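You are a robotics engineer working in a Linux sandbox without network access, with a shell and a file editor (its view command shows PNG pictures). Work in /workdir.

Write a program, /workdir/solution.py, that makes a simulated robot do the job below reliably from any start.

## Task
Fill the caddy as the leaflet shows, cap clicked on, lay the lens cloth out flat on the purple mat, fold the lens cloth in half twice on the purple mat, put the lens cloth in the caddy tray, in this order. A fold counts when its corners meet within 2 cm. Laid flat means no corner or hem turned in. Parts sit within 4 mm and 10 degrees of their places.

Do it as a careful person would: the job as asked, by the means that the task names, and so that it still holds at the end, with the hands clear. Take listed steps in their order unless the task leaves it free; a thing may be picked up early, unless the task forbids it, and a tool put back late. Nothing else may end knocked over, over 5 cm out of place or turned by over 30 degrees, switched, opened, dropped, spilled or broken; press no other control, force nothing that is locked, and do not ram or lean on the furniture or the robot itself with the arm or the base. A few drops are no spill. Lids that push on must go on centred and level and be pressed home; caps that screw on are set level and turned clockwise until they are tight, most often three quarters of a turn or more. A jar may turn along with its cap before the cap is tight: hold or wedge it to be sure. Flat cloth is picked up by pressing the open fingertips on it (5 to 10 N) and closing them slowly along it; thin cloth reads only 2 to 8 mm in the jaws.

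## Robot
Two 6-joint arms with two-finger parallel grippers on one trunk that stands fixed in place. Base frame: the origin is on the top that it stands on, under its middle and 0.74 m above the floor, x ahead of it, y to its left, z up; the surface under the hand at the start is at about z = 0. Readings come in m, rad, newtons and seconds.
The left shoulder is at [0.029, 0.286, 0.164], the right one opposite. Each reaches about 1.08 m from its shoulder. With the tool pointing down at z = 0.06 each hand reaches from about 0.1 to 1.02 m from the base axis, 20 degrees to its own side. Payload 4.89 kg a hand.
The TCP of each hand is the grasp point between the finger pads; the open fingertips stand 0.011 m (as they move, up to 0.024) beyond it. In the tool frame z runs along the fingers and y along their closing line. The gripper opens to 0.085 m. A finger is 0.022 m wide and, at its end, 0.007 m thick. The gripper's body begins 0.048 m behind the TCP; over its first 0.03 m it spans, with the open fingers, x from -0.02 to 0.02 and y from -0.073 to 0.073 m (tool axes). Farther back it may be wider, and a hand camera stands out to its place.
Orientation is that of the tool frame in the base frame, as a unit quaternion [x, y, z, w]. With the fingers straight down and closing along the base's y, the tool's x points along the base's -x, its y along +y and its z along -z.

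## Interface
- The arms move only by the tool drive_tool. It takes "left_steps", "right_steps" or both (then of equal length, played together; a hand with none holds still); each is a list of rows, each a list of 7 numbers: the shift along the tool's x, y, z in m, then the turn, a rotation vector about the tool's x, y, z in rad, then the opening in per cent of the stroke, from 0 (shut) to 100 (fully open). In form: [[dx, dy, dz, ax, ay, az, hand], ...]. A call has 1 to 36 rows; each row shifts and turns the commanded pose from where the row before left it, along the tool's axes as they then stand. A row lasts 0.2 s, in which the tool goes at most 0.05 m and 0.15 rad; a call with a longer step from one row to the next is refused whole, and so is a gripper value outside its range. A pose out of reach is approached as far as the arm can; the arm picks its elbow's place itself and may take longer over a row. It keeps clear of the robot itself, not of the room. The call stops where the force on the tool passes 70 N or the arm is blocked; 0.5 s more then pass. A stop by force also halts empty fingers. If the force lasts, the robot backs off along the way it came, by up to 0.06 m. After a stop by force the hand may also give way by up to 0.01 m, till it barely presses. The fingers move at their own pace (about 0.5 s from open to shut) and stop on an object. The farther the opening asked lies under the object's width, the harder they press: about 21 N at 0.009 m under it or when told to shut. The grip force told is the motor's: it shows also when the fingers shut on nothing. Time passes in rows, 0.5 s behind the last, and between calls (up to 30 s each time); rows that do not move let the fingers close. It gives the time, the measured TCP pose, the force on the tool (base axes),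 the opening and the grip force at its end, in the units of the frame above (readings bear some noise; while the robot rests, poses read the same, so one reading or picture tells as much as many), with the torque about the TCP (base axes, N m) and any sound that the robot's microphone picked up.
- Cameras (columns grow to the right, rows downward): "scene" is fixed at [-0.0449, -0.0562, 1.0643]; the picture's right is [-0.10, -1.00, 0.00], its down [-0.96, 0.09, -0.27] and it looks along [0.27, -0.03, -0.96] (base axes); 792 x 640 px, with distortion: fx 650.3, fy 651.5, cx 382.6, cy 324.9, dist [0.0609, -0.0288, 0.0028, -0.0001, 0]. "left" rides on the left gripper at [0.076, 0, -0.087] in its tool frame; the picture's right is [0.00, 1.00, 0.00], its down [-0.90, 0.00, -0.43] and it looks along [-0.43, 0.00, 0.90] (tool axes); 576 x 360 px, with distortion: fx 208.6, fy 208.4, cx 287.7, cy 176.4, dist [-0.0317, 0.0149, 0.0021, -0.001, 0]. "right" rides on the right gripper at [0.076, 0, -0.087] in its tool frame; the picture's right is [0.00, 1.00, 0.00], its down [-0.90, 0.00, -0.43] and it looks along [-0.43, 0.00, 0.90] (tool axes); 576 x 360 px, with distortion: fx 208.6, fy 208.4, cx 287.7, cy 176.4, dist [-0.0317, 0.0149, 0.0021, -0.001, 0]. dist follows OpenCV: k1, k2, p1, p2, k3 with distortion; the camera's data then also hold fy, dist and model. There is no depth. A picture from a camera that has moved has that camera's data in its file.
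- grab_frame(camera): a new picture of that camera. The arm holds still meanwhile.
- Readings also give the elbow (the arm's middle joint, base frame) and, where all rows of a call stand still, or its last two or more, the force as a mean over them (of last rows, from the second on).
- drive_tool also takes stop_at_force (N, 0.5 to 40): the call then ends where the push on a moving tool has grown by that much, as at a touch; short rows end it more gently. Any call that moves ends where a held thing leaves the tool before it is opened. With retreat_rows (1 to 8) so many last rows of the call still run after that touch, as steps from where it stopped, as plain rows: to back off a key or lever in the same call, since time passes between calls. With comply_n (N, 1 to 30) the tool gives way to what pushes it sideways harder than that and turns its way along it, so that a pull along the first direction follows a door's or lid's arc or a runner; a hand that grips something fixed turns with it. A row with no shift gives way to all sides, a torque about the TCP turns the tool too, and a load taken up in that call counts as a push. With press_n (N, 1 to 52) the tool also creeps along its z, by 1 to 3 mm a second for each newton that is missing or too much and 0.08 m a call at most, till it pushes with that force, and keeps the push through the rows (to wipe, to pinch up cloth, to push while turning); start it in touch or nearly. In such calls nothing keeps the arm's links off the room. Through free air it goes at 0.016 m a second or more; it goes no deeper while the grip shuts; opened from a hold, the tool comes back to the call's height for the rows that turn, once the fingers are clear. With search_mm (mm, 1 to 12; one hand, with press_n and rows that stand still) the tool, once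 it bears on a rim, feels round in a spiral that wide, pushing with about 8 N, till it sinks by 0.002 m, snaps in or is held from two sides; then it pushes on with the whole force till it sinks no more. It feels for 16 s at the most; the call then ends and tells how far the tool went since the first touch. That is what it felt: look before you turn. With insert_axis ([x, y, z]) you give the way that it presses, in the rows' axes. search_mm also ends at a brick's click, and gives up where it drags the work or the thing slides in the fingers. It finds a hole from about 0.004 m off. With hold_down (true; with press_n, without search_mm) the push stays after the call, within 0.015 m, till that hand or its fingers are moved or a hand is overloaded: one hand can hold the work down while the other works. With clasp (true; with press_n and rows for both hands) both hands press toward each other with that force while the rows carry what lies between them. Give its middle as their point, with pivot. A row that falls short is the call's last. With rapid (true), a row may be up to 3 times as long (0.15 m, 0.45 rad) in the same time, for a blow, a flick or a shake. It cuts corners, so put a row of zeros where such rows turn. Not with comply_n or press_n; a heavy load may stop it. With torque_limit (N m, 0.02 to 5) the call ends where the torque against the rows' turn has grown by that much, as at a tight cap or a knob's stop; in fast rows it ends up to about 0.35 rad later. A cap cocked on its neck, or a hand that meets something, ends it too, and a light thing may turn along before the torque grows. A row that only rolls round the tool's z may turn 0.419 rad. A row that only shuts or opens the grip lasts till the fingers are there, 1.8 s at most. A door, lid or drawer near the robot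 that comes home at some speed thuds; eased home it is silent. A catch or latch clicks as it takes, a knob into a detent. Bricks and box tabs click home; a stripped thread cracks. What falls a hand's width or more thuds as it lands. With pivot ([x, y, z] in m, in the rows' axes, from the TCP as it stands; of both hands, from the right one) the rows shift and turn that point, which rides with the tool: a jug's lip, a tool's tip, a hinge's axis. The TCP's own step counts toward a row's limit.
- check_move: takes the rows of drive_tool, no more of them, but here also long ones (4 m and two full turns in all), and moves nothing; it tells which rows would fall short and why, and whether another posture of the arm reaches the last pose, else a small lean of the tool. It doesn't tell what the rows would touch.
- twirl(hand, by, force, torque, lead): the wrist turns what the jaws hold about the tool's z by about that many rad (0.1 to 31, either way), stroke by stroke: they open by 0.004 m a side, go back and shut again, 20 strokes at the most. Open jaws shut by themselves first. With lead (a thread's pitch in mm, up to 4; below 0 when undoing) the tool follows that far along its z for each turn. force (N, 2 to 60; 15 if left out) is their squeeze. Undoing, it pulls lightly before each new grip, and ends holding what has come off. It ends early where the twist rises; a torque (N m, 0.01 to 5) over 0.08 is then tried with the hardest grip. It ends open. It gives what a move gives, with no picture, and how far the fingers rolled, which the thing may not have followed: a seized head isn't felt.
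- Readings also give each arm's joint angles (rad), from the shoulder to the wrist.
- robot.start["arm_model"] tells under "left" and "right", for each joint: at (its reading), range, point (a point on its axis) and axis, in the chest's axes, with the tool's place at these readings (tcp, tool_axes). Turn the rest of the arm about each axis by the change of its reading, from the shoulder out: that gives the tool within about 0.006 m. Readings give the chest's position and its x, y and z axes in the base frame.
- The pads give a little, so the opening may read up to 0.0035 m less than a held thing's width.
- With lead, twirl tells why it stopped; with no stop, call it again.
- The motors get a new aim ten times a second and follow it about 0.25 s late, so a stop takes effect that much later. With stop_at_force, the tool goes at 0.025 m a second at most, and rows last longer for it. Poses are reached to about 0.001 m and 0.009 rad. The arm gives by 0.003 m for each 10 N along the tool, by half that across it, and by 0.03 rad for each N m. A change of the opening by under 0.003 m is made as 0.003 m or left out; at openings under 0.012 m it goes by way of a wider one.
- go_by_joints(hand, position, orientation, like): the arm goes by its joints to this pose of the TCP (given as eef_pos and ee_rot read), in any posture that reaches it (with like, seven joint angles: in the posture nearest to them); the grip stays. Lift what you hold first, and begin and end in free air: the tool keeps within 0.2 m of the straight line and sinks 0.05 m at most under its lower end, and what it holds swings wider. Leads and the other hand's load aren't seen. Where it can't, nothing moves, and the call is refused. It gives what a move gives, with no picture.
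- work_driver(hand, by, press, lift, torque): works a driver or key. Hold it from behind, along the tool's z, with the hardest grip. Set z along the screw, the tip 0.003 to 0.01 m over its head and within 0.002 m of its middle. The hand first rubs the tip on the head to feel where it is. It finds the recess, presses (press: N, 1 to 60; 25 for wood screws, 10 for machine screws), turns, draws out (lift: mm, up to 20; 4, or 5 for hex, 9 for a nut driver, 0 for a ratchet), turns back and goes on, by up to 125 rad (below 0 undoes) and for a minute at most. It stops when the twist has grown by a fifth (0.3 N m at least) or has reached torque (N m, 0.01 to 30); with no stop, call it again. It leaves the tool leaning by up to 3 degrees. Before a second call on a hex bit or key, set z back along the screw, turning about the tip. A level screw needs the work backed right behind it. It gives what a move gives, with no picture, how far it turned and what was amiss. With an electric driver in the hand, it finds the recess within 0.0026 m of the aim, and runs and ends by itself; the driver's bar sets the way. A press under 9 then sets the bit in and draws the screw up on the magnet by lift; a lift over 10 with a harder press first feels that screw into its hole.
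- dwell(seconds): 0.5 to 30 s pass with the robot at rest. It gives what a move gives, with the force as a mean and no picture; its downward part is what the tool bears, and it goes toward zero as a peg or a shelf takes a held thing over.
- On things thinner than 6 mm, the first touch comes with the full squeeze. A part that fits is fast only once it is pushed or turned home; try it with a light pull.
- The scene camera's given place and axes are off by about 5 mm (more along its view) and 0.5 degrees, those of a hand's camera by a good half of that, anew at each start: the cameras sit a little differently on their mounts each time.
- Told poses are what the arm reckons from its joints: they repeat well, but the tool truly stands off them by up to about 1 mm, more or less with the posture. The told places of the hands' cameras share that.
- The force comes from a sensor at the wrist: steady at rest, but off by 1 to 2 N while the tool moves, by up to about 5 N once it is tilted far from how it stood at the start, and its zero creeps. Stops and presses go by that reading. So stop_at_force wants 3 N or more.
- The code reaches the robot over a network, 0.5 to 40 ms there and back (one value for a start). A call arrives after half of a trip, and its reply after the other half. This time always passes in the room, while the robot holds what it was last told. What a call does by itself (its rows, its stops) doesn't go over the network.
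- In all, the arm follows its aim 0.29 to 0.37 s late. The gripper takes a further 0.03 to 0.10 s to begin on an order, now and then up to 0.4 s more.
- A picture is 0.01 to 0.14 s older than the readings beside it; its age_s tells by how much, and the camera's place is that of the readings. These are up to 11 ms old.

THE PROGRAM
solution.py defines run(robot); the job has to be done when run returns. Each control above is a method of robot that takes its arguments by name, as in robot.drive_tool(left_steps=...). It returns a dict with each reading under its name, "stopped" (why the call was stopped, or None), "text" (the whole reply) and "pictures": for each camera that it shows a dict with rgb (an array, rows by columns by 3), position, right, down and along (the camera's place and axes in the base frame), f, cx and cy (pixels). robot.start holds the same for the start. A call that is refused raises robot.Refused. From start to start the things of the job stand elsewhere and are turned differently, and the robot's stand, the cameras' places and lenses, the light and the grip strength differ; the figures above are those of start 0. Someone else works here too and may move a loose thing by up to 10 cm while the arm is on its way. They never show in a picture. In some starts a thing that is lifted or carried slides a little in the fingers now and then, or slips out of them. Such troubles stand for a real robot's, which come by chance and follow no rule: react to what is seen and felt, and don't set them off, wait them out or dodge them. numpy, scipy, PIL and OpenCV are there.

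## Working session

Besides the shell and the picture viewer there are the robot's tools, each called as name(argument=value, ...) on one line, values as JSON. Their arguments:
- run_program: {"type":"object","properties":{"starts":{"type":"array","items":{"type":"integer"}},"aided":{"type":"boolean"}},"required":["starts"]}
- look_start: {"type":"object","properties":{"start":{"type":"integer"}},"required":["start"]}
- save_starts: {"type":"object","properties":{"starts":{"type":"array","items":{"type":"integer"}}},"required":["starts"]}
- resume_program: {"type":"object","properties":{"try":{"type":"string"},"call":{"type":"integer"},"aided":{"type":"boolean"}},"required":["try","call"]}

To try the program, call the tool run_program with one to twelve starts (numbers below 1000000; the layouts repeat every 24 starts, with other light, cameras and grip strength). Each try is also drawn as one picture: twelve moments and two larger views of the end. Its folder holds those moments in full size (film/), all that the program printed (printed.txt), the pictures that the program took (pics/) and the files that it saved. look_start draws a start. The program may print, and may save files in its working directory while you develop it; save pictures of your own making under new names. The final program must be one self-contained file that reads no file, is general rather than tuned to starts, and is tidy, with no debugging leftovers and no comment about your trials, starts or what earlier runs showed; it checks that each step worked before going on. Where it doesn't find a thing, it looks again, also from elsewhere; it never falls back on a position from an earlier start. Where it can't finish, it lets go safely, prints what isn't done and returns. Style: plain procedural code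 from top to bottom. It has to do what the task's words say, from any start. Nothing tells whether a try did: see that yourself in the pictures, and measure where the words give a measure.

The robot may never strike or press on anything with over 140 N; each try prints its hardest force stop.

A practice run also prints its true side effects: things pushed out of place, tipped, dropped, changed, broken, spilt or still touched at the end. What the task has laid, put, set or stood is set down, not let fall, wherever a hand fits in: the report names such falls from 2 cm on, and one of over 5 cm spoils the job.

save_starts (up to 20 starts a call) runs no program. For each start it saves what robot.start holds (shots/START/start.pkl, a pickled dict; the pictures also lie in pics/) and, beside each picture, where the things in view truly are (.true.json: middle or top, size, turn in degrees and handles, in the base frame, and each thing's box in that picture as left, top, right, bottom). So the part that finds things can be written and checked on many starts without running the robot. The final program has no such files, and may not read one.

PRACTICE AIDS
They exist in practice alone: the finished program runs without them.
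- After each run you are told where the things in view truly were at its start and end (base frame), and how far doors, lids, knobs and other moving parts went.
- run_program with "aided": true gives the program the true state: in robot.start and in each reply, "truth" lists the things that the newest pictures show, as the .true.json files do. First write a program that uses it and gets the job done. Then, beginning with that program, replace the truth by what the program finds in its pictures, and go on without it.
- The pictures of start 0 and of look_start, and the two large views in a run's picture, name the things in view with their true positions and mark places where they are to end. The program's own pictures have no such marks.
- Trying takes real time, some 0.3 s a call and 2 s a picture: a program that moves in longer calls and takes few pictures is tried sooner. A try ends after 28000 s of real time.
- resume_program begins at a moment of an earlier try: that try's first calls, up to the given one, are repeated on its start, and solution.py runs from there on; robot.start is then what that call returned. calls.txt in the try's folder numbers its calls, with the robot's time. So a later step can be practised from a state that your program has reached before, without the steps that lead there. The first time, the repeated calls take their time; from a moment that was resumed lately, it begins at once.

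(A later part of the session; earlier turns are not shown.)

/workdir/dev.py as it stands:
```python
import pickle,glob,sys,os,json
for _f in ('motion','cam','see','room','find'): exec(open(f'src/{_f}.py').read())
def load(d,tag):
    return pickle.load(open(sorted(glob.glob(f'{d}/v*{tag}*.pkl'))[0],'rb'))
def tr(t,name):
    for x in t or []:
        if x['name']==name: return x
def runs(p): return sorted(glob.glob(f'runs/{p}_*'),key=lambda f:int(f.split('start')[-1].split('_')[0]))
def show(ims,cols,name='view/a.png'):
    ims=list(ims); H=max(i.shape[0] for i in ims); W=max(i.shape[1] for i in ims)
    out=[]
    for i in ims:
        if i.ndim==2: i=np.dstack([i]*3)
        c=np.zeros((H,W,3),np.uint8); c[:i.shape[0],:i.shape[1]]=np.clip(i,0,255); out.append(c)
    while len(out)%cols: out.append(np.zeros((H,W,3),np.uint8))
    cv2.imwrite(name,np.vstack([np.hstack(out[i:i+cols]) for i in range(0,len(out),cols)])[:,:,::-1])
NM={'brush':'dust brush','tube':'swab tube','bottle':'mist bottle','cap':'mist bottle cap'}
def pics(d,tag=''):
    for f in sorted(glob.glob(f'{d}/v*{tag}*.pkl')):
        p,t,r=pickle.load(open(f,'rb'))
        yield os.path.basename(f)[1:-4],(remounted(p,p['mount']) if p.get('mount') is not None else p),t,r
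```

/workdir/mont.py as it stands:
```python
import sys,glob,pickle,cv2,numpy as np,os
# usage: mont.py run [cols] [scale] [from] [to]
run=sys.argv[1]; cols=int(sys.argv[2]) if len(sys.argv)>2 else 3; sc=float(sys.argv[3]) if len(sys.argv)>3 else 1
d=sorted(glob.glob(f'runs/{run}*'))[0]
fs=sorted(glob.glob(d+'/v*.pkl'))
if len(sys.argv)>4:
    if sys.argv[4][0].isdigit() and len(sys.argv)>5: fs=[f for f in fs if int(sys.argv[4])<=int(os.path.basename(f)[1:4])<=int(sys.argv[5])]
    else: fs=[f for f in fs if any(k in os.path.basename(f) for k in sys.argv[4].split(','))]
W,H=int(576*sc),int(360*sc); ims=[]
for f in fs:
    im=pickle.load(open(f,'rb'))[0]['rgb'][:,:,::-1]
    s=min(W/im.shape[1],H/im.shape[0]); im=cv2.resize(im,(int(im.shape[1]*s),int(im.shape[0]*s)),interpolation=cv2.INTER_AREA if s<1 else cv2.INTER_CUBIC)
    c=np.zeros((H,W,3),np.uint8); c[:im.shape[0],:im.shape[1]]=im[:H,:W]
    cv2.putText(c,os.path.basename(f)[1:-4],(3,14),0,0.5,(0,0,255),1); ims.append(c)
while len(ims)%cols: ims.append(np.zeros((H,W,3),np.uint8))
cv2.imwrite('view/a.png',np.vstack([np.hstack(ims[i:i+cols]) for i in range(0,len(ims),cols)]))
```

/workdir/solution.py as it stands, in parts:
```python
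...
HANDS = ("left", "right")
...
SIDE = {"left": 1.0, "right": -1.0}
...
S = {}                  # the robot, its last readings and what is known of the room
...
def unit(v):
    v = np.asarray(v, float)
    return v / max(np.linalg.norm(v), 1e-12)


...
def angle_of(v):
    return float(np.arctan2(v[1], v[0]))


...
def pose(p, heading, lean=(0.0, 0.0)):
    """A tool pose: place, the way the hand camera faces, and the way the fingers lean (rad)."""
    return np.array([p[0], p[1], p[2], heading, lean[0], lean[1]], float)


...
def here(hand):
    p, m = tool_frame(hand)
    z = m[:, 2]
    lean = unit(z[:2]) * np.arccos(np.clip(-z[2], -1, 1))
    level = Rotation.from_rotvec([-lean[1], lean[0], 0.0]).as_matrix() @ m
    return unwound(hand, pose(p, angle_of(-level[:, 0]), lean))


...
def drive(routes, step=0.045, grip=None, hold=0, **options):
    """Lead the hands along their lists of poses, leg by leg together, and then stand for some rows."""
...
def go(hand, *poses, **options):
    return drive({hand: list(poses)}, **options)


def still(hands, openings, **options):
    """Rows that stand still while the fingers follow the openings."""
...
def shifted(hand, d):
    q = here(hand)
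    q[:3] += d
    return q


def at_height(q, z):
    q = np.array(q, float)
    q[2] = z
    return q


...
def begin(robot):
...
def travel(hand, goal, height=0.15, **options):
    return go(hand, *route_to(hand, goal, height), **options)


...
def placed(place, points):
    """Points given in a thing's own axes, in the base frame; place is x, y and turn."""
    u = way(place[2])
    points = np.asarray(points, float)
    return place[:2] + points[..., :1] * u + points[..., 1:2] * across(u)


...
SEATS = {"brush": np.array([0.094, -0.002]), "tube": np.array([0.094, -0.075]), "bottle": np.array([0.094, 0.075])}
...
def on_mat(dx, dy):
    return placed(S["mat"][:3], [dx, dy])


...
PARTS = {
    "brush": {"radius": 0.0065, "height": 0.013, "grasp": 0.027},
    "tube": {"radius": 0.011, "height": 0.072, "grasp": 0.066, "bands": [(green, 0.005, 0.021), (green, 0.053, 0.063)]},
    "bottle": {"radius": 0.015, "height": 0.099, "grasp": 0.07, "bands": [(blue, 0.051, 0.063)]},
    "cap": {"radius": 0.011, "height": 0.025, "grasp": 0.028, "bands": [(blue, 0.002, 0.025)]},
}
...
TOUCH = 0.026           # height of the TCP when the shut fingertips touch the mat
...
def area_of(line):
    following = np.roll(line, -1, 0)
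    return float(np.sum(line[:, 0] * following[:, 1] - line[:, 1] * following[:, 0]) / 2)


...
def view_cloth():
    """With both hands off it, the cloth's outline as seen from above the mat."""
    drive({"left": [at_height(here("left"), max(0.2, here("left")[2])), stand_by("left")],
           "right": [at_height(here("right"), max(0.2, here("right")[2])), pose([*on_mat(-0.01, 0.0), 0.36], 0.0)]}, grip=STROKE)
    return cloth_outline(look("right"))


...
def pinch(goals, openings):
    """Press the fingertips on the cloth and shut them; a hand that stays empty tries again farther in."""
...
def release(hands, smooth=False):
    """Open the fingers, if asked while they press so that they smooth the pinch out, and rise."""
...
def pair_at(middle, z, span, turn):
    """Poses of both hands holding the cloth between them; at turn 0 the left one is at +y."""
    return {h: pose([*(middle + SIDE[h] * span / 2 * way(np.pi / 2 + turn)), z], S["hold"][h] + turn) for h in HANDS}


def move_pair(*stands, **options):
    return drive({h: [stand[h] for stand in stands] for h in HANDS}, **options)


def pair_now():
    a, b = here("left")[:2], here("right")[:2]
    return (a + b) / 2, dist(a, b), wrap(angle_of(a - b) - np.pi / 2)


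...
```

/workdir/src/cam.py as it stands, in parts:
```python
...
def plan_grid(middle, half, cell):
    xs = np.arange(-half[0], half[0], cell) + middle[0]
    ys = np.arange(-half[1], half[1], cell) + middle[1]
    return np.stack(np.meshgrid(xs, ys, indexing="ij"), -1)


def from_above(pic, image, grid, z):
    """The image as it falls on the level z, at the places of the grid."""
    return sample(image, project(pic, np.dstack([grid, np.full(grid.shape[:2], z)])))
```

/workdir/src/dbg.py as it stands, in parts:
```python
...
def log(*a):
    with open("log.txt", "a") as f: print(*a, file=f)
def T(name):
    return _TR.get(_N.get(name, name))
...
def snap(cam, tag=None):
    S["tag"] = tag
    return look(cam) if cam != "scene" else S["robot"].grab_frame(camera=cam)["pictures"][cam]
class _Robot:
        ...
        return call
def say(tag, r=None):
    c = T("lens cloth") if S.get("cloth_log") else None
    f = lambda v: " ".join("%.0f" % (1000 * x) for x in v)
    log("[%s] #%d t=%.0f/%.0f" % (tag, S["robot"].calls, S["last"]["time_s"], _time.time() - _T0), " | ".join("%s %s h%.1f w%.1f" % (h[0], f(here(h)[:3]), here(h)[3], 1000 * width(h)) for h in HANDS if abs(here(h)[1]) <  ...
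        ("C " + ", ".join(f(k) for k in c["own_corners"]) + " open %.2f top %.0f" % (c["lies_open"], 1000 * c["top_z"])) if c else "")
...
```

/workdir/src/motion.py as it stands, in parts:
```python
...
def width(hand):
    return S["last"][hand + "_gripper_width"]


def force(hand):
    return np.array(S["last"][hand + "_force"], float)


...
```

View /workdir/view/a.png

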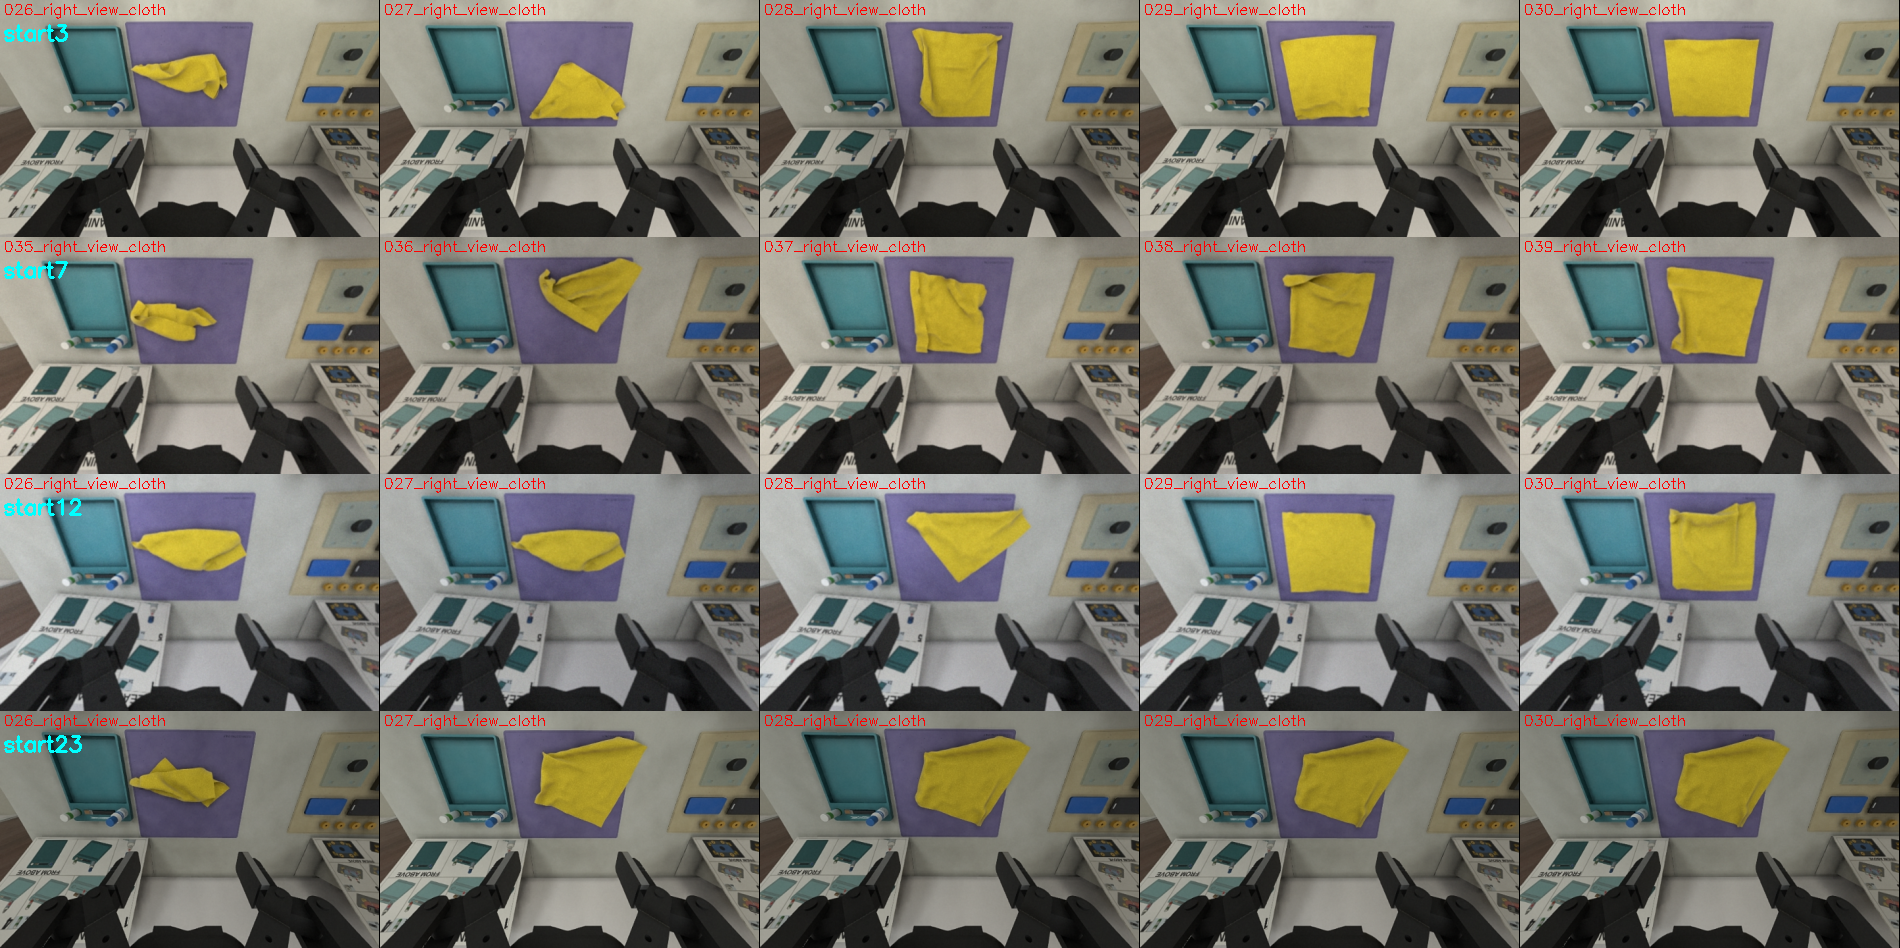

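```bash
cd /workdir; cat > /tmp/a.py <<'E'
exec(open('dev.py').read())
ims=[]
for d,k in (('runs/015_start3',-2),('runs/015_start3',-1),('runs/015_start12',-2),('runs/015_start12',-1),('runs/015_start7',-1),('runs/015_start7',-2)):
    n,p,t,r=list(pics(d,'view_cloth'))[k]
    c=tr(t,'lens cloth')
    m=np.mean(c['own_corners'],0)[:2]
    g=plan_grid(m,(0.18,0.18),0.0006)
    im=from_above(p,p['rgb'],g,0.004).copy()
    for k in c['own_corners']:
        ij=((np.array(k[:2])-g[0,0])/0.0006).astype(int); cv2.circle(im,(int(ij[1]),int(ij[0])),3,(255,0,0),-1)
    ims.append(im)
print(c)
show(ims,3)
E
python3 /tmp/a.py; cat build.sh; head -3 runs/015_start3/log.txt
```

```text
{'name': 'lens cloth', 'centre': [0.368, -0.004, 0.008], 'corners': [[0.258, -0.109, 0.005], [0.47, -0.126, 0.021], [0.512, 0.098, 0.003], [0.254, 0.139, 0.007]], 'top_z': 0.029, 'own_corners': [[0.254, 0.139, 0.007], [0.513, 0.089, 0.012], [0.462, -0.118, 0.003], [0.284, -0.116, 0.027]], 'lies_open': 0.77}
#!/bin/bash
cd /workdir/src; for f in motion cam see room find parts cloth dbg exp; do [ -f $f.py ] && { cat $f.py; echo; }; done > ../solution.py; cd ..; python3 -m py_compile solution.py
[mat] #11 t=15/19 l 480 450 419 h0.2 w85.1 | r 380 -92 280 h1.6 w85.1  
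[ 0.3805 -0.0911  0.0004  0.3355  0.3592] [ 1.3 -1.5 -8.1 -3.4 -1.3  0.3]
[surveyed] #18 t=25/31 r 261 9 250 h1.7 w85.1  
```

View /workdir/view/a.png

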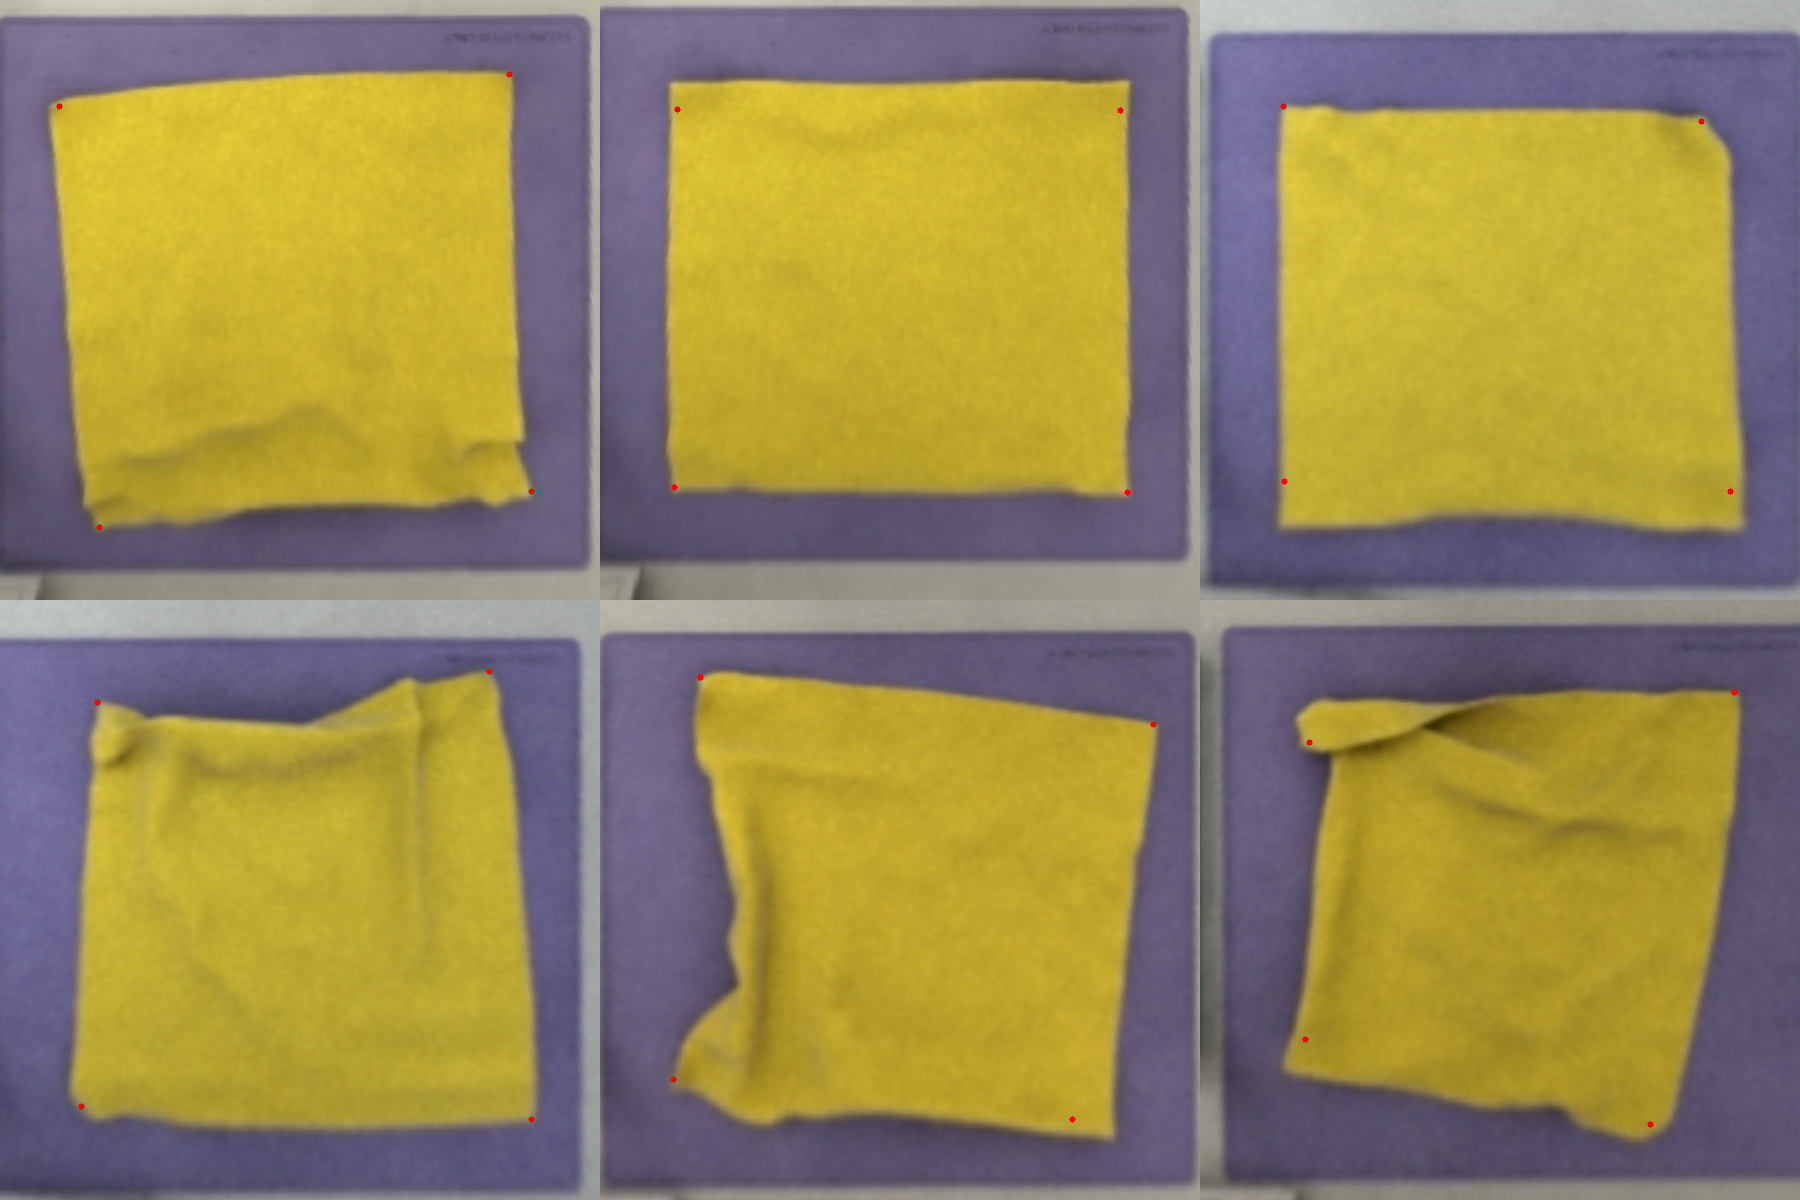

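```bash
cd /workdir
cat > build.sh <<'E'
#!/bin/bash
cd /workdir/src; for f in motion cam see room find parts cloth fold dbg exp; do [ -f $f.py ] && { cat $f.py; echo; }; done > ../solution.py; cd ..
if [ -n "$1" ]; then python3 - "$1" "$2" >> solution.py <<'P'
import sys,glob,base64,re
fs=sorted(glob.glob(sys.argv[1]+'/state_*.pkl'),key=lambda f:int(re.findall(r'state_(\d+)',f)[0]))
f=[f for f in fs if int(re.findall(r'state_(\d+)',f)[0])<=int(sys.argv[2])][-1]
print('_STATE = %r'%base64.b64encode(open(f,'rb').read()).decode()); print('_CALL0 = %s'%sys.argv[2])
P
fi
python3 -m py_compile solution.py
E
python3 - <<'E'
import re
s=open('src/dbg.py').read()
s=s.replace('''def say(tag, r=None):
''','''def restore():
    S.update(_pickle.loads(__import__("base64").b64decode(_STATE))); S["robot"].calls = _CALL0
def say(tag, r=None):
    _pickle.dump({k: v for k, v in S.items() if k not in ("robot", "last", "views", "n", "cloth", "grip")}, open("state_%d.pkl" % S["robot"].calls, "wb"))
''')
open('src/dbg.py','w').write(s)
E
cat > /tmp/a.py <<'E'
exec(open('dev.py').read())
for s in (3,7,12,23):
    d=f'runs/015_start{s}'
    n,p,t,r=list(pics(d,'view_cloth'))[-1]
    L=open(d+'/log.txt').read().split('\n')
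    mat=np.array([float(x) for x in L[1].split(']')[0][1:].split()])
    cad=[l for l in L if l.startswith('caddy')][-1]
    caddy=np.array([float(x) for x in cad.split('[')[1].split(']')[0].split()])
    SEATS_=SEATS
    parts={k:np.array([*placed(caddy,SEATS['bottle' if k=='cap' else k]),caddy[2]-np.pi/2*(k=='brush')]) for k in PARTS}
    pickle.dump({'mat':mat,'caddy':caddy,'mount':{'left':np.zeros(6),'right':p['mount']},'gain':{'right':p['gain']},'parts':parts,'done':list(PARTS),'cloth_log':True},open(d+'/state_1.pkl','wb'))
E
python3 /tmp/a.py
cat > src/exp.py <<'E'


def corners_now():
    return np.array(T("lens cloth")["own_corners"])[:, :2]


def run(robot):
    begin(_Robot(robot)); restore()
    try:
        line = view_cloth(); say("view")
        qs = {"left": pose([0.492, 0.036, 0.14], -1.57), "right": pose([0.490, -0.206, 0.14], -1.57)}
        drive({h: [at_height(here(h), 0.2), q, at_height(q, TOUCH + 0.006)] for h, q in qs.items()}, grip=0.0)
        still(HANDS, [0.0] * 3, press_n=4); say("pressed")
        drive({h: [shifted(h, [0.04, 0.003 * SIDE[h], 0])] for h in HANDS}, step=0.005, press_n=4); say("dragged")
        drive({h: [at_height(here(h), 0.14)] for h in HANDS})
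        line = view_cloth(); say("view"); log("area %.4f" % area_of(line))
        c = corners_now(); mid = c.mean(0)
        lo, hi = c[c[:, 1] < mid[1]].mean(0), c[c[:, 1] > mid[1]].mean(0)
        u = unit(hi - lo)
        goals = {"left": (pose([*(hi - 0.016 * u), TOUCH], angle_of(-u)), -u), "right": (pose([*(lo + 0.016 * u), TOUCH], angle_of(-u)), u)}
        op = {h: 0.035 for h in HANDS}
        drive({h: [at_height(here(h), 0.2), at_height(q, 0.14)] for h, (q, _) in goals.items()}, grip=op)
        pinch(goals, op)
        middle, span, turn = pair_now()
        S["hold"] = {h: here(h)[3] - turn for h in HANDS}
        move_pair(pair_at(middle, 0.17, span, turn), pair_at(on_mat(0.08, 0.01), 0.17, span, 0.0), step=0.02, hold=2); say("hang")
        move_pair(pair_at(on_mat(0.08, 0.01), 0.15, span, 0.0), pair_at(on_mat(-0.05, 0.01), 0.05, span, 0.0), pair_at(on_mat(-0.07, 0.01), TOUCH + 0.004, span, 0.0), step=0.015); say("laid")
        release(HANDS)
        line = view_cloth(); say("view"); log("area %.4f" % area_of(line))
        mid = line.mean(0)
        q = pose([*mid, TOUCH], 0.0)
        travel("right", at_height(q, 0.14), grip=0.04)
        pinch({"right": (q, np.zeros(2))}, {"right": 0.04})
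        go("right", at_height(q, 0.17), step=0.02, hold=2); say("hang")
        snap("left", "hang")
        go("right", pose([*on_mat(0, -0.08), 0.17], 0.0), pose([*on_mat(0, -0.08), 0.15], 0.0), pose([*on_mat(0, 0.05), 0.05], 0.0), pose([*on_mat(0, 0.07), TOUCH + 0.006], 0.0), step=0.015); say("laid")
        release(["right"])
        line = view_cloth(); say("view"); log("area %.4f" % area_of(line))
    except Trouble as e:
        print("TROUBLE", e)
    say("end")
E
./build.sh runs/015_start3 186; tail -3 runs/015_start3/calls.txt
```

```text
184 305.2 s drive_tool
185 308.6 s drive_tool
186 308.6 s grab_frame
```

resume_program(try="runs/015_start3", call=186, aided=true)

```text
start 3: the program ran to its end; ended at 375 s after 33 calls; force stops 0; side effects: none; picture: runs/016_start3/film.png
truly, at the start (base frame, m): dust brush middle [0.438, 0.175, 0.007], turned -121.0 degrees; swab tube middle [0.224, 0.145, 0.036], turned 155.0 degrees; mist bottle middle [0.3, 0.14, 0.05], turned 97.0 degrees; mist bottle cap middle [0.162, 0.276, 0.013], turned -120.0 degrees; lens cloth middle [0.086, 0.16, 0.017], its own corners [[0.177, 0.115, 0.001], [0.164, 0.2, 0.015], [0.027, 0.153, 0.001], [0.049, 0.06, 0.001]], 26% lying open; purple mat top [0.38, -0.09, 0.002], turned -90.0 degrees; caddy tray top [0.322, -0.382, 0.004], turned -90.0 degrees; leaflet middle [0.645, -0.45, 0.133], turned -90.0 degrees; cleaning caddy middle [0.35, -0.382, 0.01], turned -90.0 degrees; thumb nut middle [0.485, 0.39, 0.009], turned -90.0 degrees; top pad middle [0.42, 0.365, 0.006], turned -90.0 degrees; thumb nut middle [0.485, 0.442, 0.009], turned -90.0 degrees
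truly, at the end (base frame, m): dust brush middle [0.445, -0.383, 0.022], turned -90.0 degrees; swab tube middle [0.445, -0.457, 0.04], turned 112.0 degrees; mist bottle middle [0.445, -0.308, 0.054], turned 37.0 degrees; mist bottle cap middle [0.445, -0.308, 0.094], turned 171.0 degrees; lens cloth middle [0.376, -0.093, 0.015], its own corners [[0.439, -0.214, 0.005], [0.322, -0.025, 0.003], [0.409, -0.06, 0.004], [0.433, -0.136, 0.005]], 27% lying open; purple mat top [0.38, -0.09, 0.002], turned -90.0 degrees; caddy tray top [0.322, -0.382, 0.004], turned -90.0 degrees; top pad middle [0.42, 0.365, 0.006], turned -90.0 degrees; thumb nut middle [0.485, 0.39, 0.009], turned -90.0 degrees; thumb nut middle [0.485, 0.442, 0.009], turned -90.0 degrees; pressure plate middle [0.295, 0.38, 0.02], turned -90.0 degrees; thumb nut middle [0.485, 0.494, 0.009], turned -90.0 degrees; new screen middle [0.42, 0.508, 0.01], turned -90.0 degrees; thumb nut middle [0.485, 0.546, 0.009], turned -90.0 degrees; leaflet middle [0.637, 0.58, 0.133], turned -90.0 degrees; press base middle [0.3, 0.58, 0.035], turned -90.0 degrees
```

```bash
cd /workdir; cat runs/016_start3/log.txt | cut -c1-230; cat > plan.py <<'E'
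# plan.py RUNPREFIX tag cols [size]: plan views of the cloth with true corners
exec(open('dev.py').read())
ims=[]; size=int(sys.argv[4]) if len(sys.argv)>4 else 380; cols=int(sys.argv[3])
for d in (runs(sys.argv[1]) if '/' not in sys.argv[1] else sys.argv[1].split(',')):
    fs=sorted(glob.glob(d+'/state_*.pkl')); mat=pickle.load(open(fs[-1],'rb'))['mat']
    row=[]
    for n,p,t,r in pics(d,''):
        if not any(k in n for k in sys.argv[2].split(',')): continue
        c=tr(t,'lens cloth'); cell=0.42/size
        m=mat[:2].copy()
        if 'tray' in n: m+=[-0.05,-0.29]
        g=plan_grid(m,(0.21,0.21),cell)[:size,:size]
        im=from_above(p,p['rgb'],g,0.004).copy()
        if c:
            for k in c['own_corners']:
                ij=((np.array(k[:2])-g[0,0])/cell).astype(int); cv2.circle(im,(int(ij[1]),int(ij[0])),2,(255,0,0),-1)
        cv2.putText(im,d.split('start')[-1]+':'+n[:3]+(' %.2f'%c['lies_open'] if c else ''),(3,14),0,0.5,(255,0,0),1)
        row.append(im)
    if len(sys.argv)>5: row=eval('row['+sys.argv[5]+']')
    while len(row)%cols and '/' not in sys.argv[1]: row.append(np.zeros((size,size,3),np.uint8))
    ims+=row
show(ims,cols)
E
python3 plan.py 016 view_cloth 4 450
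```

```text
[view] #188 t=310/514 l 460 289 300 h-1.6 w84.8 | r 371 -91 360 h-0.0 w85.1  C 275 -219 3, 276 47 3, 505 51 6, 502 -221 6 open 0.89 top 16
[pressed] #190 t=316/521 l 491 35 28 h-1.6 w0.0 | r 489 -206 28 h-1.6 w0.0  C 275 -219 3, 276 47 3, 504 52 3, 502 -220 7 open 0.89 top 16
[dragged] #191 t=318/526 l 531 38 27 h-1.6 w0.0 | r 529 -210 27 h-1.6 w0.0  C 278 -225 3, 273 46 3, 518 53 3, 527 -222 3 open 0.91 top 26
[view] #194 t=323/532 l 461 289 301 h-1.6 w85.1 | r 371 -91 359 h-0.0 w85.1  C 278 -225 3, 273 46 3, 518 53 3, 526 -221 6 open 0.91 top 26
area 0.0657
[pinch] #199 t=337/558 l 396 34 48 h-1.5 w2.3 | r 401 -207 48 h-1.6 w2.3  C 283 -224 3, 274 44 5, 503 55 4, 509 -222 6 open 0.81 top 35
[hang] #200 t=341/568 l 461 39 170 h-1.6 w2.3 | r 461 -201 170 h-1.6 w2.3  C 470 -217 8, 471 53 9, 467 57 33, 469 -220 35 open 0.09 top 158
[laid] #201 t=344/582 l 310 41 30 h-1.6 w2.3 | r 312 -201 30 h-1.6 w2.3  C 449 -217 5, 448 56 3, 421 60 7, 423 -218 8 open 0.54 top 18
[view] #206 t=351/595 l 460 289 301 h-1.6 w84.8 | r 370 -90 359 h0.0 w85.1  C 449 -217 5, 448 56 3, 422 59 8, 424 -216 7 open 0.55 top 15
area 0.0397
[pinch] #211 t=362/623 l 460 289 301 h-1.6 w84.8 | r 376 -82 47 h0.0 w2.3  C 449 -217 5, 448 56 3, 437 33 7, 431 -198 8 open 0.53 top 38
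[hang] #212 t=365/629 l 460 289 301 h-1.6 w84.8 | r 377 -82 170 h-0.0 w2.3  C 440 -215 5, 420 52 3, 428 -72 24, 423 -83 23 open 0.32 top 159
[laid] #214 t=370/647 l 460 289 301 h-1.6 w84.8 | r 380 -20 32 h-0.0 w2.3  C 439 -214 4, 322 -25 3, 409 -60 4, 433 -136 5 open 0.25 top 48
[view] #219 t=375/660 l 461 288 300 h-1.6 w84.8 | r 370 -92 360 h0.0 w85.1  C 439 -214 5, 322 -25 3, 409 -60 4, 433 -136 5 open 0.27 top 51
area 0.0179
[end] #219 t=375/660 l 461 288 300 h-1.6 w84.8 | r 370 -92 360 h0.0 w85.1  C 439 -214 5, 322 -25 3, 409 -60 4, 433 -136 5 open 0.27 top 51
```

View /workdir/view/a.png

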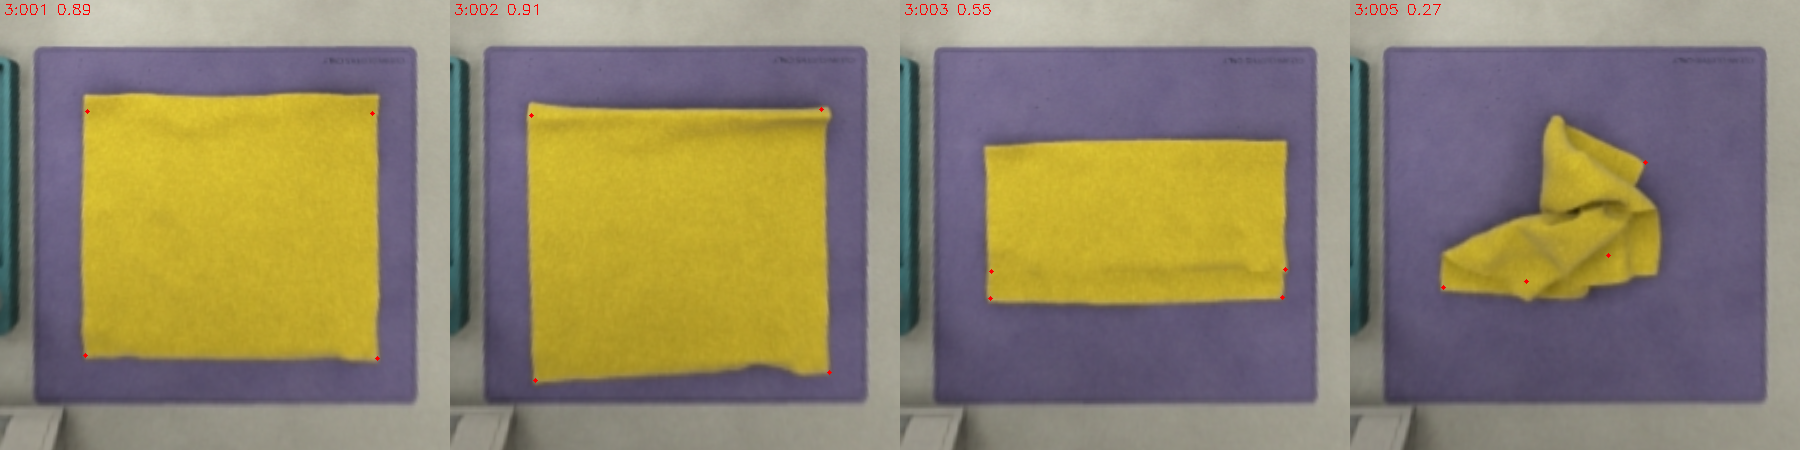

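```bash
cd /workdir; cat > src/exp.py <<'E'


def try_pinch(hand, xy, heading, opening, push, stepsize):
    q = pose([*xy, TOUCH], heading)
    travel(hand, at_height(q, 0.07), 0.08, grip=opening)
    go(hand, at_height(q, TOUCH + 0.006))
    still([hand], [opening] * 4, press_n=push)
    z0 = here(hand)[2]
    rows = list(np.arange(opening - stepsize, 0.0115, -stepsize)) + [0.0, 0.0]
    still([hand], rows, press_n=push)
    z1, w1, f1 = here(hand)[2], width(hand), force(hand)
    go(hand, at_height(here(hand), 0.045), hold=1, step=0.01)
    log("try", xy, heading, opening, push, stepsize, "z %.4f %.4f w %.4f" % (z0, z1, w1), f1); say("pinch")
    snap("left", "side")
    go(hand, at_height(here(hand), TOUCH + 0.004), step=0.01)
    still([hand], [0.0] * 2, press_n=push)
    still([hand], list(np.arange(0.012, opening, stepsize)) + [opening] * 2, press_n=push)
    go(hand, at_height(here(hand), 0.07)); say("undone")


def run(robot):
    begin(_Robot(robot)); restore()
    try:
        travel("left", pose([0.62, 0.12, 0.14], 3.9 - 3.14, (-0.3, -0.3)), 0.2)
        try_pinch("right", (0.408, -0.08), 0.0, 0.05, 8, 0.0035)
        try_pinch("right", (0.298, -0.08), 0.0, 0.04, 8, 0.0035)
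        try_pinch("right", (0.408, -0.17), 0.0, 0.07, 8, 0.1)
        try_pinch("right", (0.408, 0.0), 0.0, 0.07, 15, 0.0035)
        line = view_cloth(); say("view")
    except Trouble as e:
        print("TROUBLE", e)
    say("end")
E
./build.sh runs/016_start3 206
```

```text
(no output)
```

resume_program(try="runs/016_start3", call=206, aided=true)

```text
start 3: the program ran to its end; ended at 459 s after 43 calls; force stops 0; side effects: none; picture: runs/017_start3/film.png
truly, at the start (base frame, m): dust brush middle [0.438, 0.175, 0.007], turned -121.0 degrees; swab tube middle [0.224, 0.145, 0.036], turned 155.0 degrees; mist bottle middle [0.3, 0.14, 0.05], turned 97.0 degrees; mist bottle cap middle [0.162, 0.276, 0.013], turned -120.0 degrees; lens cloth middle [0.086, 0.16, 0.017], its own corners [[0.177, 0.115, 0.001], [0.164, 0.2, 0.015], [0.027, 0.153, 0.001], [0.049, 0.06, 0.001]], 26% lying open; purple mat top [0.38, -0.09, 0.002], turned -90.0 degrees; caddy tray top [0.322, -0.382, 0.004], turned -90.0 degrees; leaflet middle [0.645, -0.45, 0.133], turned -90.0 degrees; cleaning caddy middle [0.35, -0.382, 0.01], turned -90.0 degrees; thumb nut middle [0.485, 0.39, 0.009], turned -90.0 degrees; top pad middle [0.42, 0.365, 0.006], turned -90.0 degrees; thumb nut middle [0.485, 0.442, 0.009], turned -90.0 degrees
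truly, at the end (base frame, m): dust brush middle [0.445, -0.383, 0.022], turned -90.0 degrees; swab tube middle [0.445, -0.457, 0.04], turned 112.0 degrees; mist bottle middle [0.445, -0.308, 0.054], turned 37.0 degrees; mist bottle cap middle [0.445, -0.308, 0.094], turned 171.0 degrees; lens cloth middle [0.376, -0.083, 0.007], its own corners [[0.448, -0.196, 0.003], [0.448, 0.048, 0.003], [0.436, 0.031, 0.012], [0.429, -0.187, 0.006]], 49% lying open; purple mat top [0.38, -0.09, 0.002], turned -90.0 degrees; caddy tray top [0.322, -0.382, 0.004], turned -90.0 degrees; top pad middle [0.42, 0.365, 0.006], turned -90.0 degrees; thumb nut middle [0.485, 0.39, 0.009], turned -90.0 degrees; thumb nut middle [0.485, 0.442, 0.009], turned -90.0 degrees; pressure plate middle [0.295, 0.38, 0.02], turned -90.0 degrees; thumb nut middle [0.485, 0.494, 0.009], turned -90.0 degrees; new screen middle [0.42, 0.508, 0.01], turned -90.0 degrees; thumb nut middle [0.485, 0.546, 0.009], turned -90.0 degrees; leaflet middle [0.637, 0.58, 0.133], turned -90.0 degrees; press base middle [0.3, 0.58, 0.035], turned -90.0 degrees
```

```bash
cd /workdir; sed 's/l [-0-9 ]* h[-0-9.]* w[0-9.]* | //' runs/017_start3/log.txt | cut -c1-200; python3 mont.py 017_start3 3 1
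```

```text
try (0.408, -0.08) 0.0 0.05 8 0.0035 z 0.0245 0.0280 w 0.0059 [-1.  -2.3  7.5]
[pinch] #212 t=369/143 r 408 -79 41 h0.0 w2.3  C 449 -217 4, 448 56 3, 448 28 8, 444 -186 9 open 0.52 top 33
[undone] #217 t=376/165 r 408 -79 67 h0.0 w50.2  C 449 -217 5, 448 56 3, 448 32 7, 438 -207 8 open 0.53 top 21
try (0.298, -0.08) 0.0 0.04 8 0.0035 z 0.0252 0.0281 w 0.0069 [-1.3  0.   2.2]
[pinch] #222 t=384/196 r 298 -80 42 h-0.0 w2.3  C 443 -217 5, 444 57 3, 434 37 8, 423 -199 7 open 0.51 top 33
[undone] #227 t=390/220 r 299 -80 67 h-0.0 w40.3  C 443 -217 5, 445 57 3, 435 37 8, 423 -199 7 open 0.52 top 29
try (0.408, -0.17) 0.0 0.07 8 0.1 z 0.0217 0.0278 w 0.0063 [0.3 1.8 5.8]
[pinch] #232 t=402/249 r 408 -170 42 h0.0 w4.3  C 446 -191 3, 448 49 3, 438 32 8, 423 -171 21 open 0.48 top 34
[undone] #237 t=411/277 r 407 -170 70 h0.0 w70.0  C 448 -196 3, 448 49 3, 438 32 8, 429 -186 9 open 0.49 top 23
try (0.408, 0.0) 0.0 0.07 15 0.0035 z 0.0185 0.0274 w 0.0099 [-1.2 -4.  14.8]
[pinch] #242 t=421/306 r 408 -0 38 h-0.0 w9.6  C 448 -196 3, 448 48 3, 434 0 20, 429 -187 6 open 0.48 top 45
  #247 t=454 STOP stopped in row 2 (right hand): the held thing left the tool; the commanded pose is now the measured one []
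[undone] #247 t=454/399 r 408 -1 64 h-0.0 w70.0  C 448 -196 3, 448 48 3, 436 31 12, 429 -187 6 open 0.49 top 27
[view] #249 t=459/404 r 371 -91 360 h-0.0 w85.1  C 448 -196 3, 448 48 3, 436 31 12, 429 -187 6 open 0.49 top 27
[end] #249 t=459/404 r 371 -91 360 h-0.0 w85.1  C 448 -196 3, 448 48 3, 436 31 12, 429 -187 6 open 0.49 top 27
```

View /workdir/view/a.png

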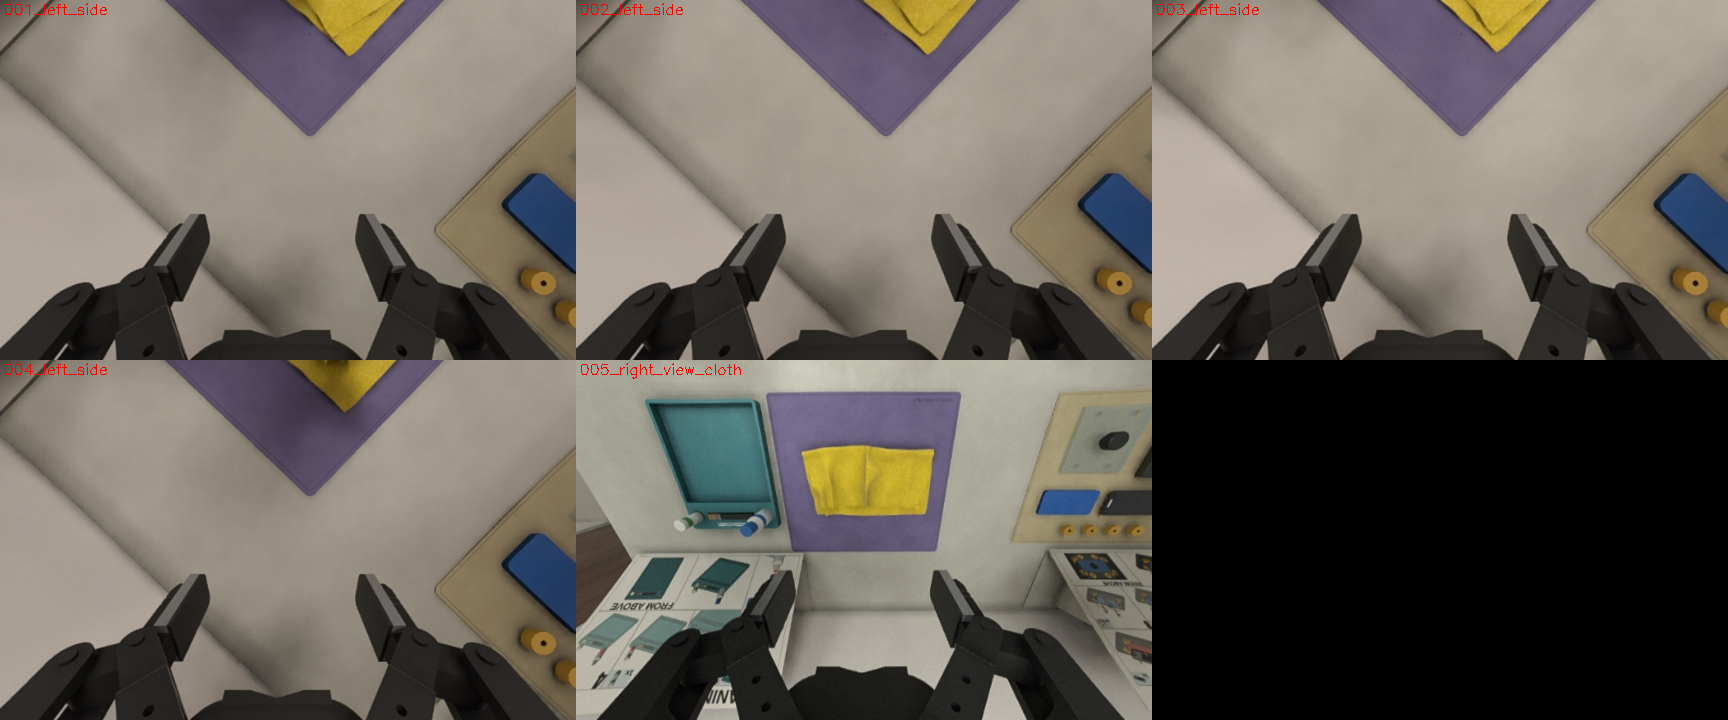

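```bash
cd /workdir; ls runs | head -40 | tr '\n' ' '; for d in runs/01[0-2]*; do echo $d $(ls $d/v*.pkl | sed 's/.*\/v//; s/.pkl//' | tr '\n' ' '); done | cut -c1-700
```

```text
003_start25 004_start0 005_start0 006_start0 006_start5 006_start8 007_start0 007_start10 007_start12 007_start13 007_start8 008_start0 008_start12 008_start13 009_start0 010_start0 011_start0 012_start12 012_start17 012_start18 012_start19 012_start20 012_start4 012_start7 012_start9 013_start0 013_start13 013_start2 013_start22 013_start4 013_start9 014_start1 014_start14 014_start15 014_start16 014_start2 014_start28 015_start12 015_start19 015_start21 runs/010_start0 001_left_ 002_right_pinched 003_scene_hang 004_left_held 005_left_flat
runs/011_start0 001_right_o30e8 002_right_up 003_right_o30e15 004_right_up 005_right_o30e21 006_right_up 007_right_o22e16 008_right_up 009_right_o22e11 010_right_up 011_right_o30e21 012_right_up 013_right_o30e8 014_right_up 015_right_o40e8 016_right_up 017_right_o22e4 018_right_up
runs/012_start12 001_right_first 002_right_mat0 003_right_mat1 004_right_mat2 005_right_sur0 006_right_sur1 007_right_brush 008_right_tube 009_right_bottle 010_right_cap 011_right_cad0 012_right_cad1 013_right_cad2
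runs/012_start17 001_right_first 002_right_mat0 003_right_mat1 004_right_mat2 005_right_sur0 006_right_sur1 007_right_brush 008_right_tube 009_right_bottle 010_right_cap 011_right_cad0 012_right_cad1 013_right_cad2
runs/012_start18 001_right_first 002_right_mat0 003_right_mat1 004_right_mat2 005_right_sur0 006_right_sur1 007_right_brush 008_right_tube 009_right_bottle 010_right_cap 011_right_cad0 012_right_cad1 013_right_cad2
runs/012_start19 001_right_first 002_right_mat0 003_right_mat1 004_right_mat2 005_right_sur0 006_right_sur1 007_right_brush 008_right_tube 009_right_bottle 010_right_cap 011_right_cad0 012_right_cad1 013_right_cad2
runs/012_start20 001_right_first 002_right_mat0 003_right_mat1 004_right_mat2 005_right_sur0 006_right_sur1 007_right_brush 008_right_tube 009_right_bottle 010_right_cap 011_right_cad0 012_right_cad1 013_right_cad2
runs/012_start4 001_right_first 002_right_mat0 003_right_mat1 004_right_mat2 005_right_sur0 006_right_sur1 007_right_brush 008_right_tube 009_right_bottle 010_right_cap 011_right_cad0 012_right_cad1 013_right_cad2
runs/012_start7 001_right_first 002_right_mat0 003_right_mat1 004_right_mat2 005_right_sur0 006_right_sur1 007_right_brush 008_right_tube 009_right_bottle 010_right_cap 011_right_cad0 012_right_cad1 013_right_cad2
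runs/012_start9 001_right_first 002_right_mat0 003_right_mat1 004_right_mat2 005_right_sur0 006_right_sur1 007_right_brush 008_right_tube 009_right_bottle 010_right_cap 011_right_cad0 012_right_cad1 013_right_cad2
```

```bash
cd /workdir; cat > /tmp/a.py <<'E'
exec(open('dev.py').read())
ims=[]
for n,p,t,r in pics('runs/011_start0',''):
    if n[:3] in ('002','004','006','008'):
        ims.append(cv2.resize(p['rgb'][40:300,140:440],None,fx=3,fy=3,interpolation=cv2.INTER_CUBIC))
show(ims,2)
E
python3 /tmp/a.py
```

```text
(no output)
```

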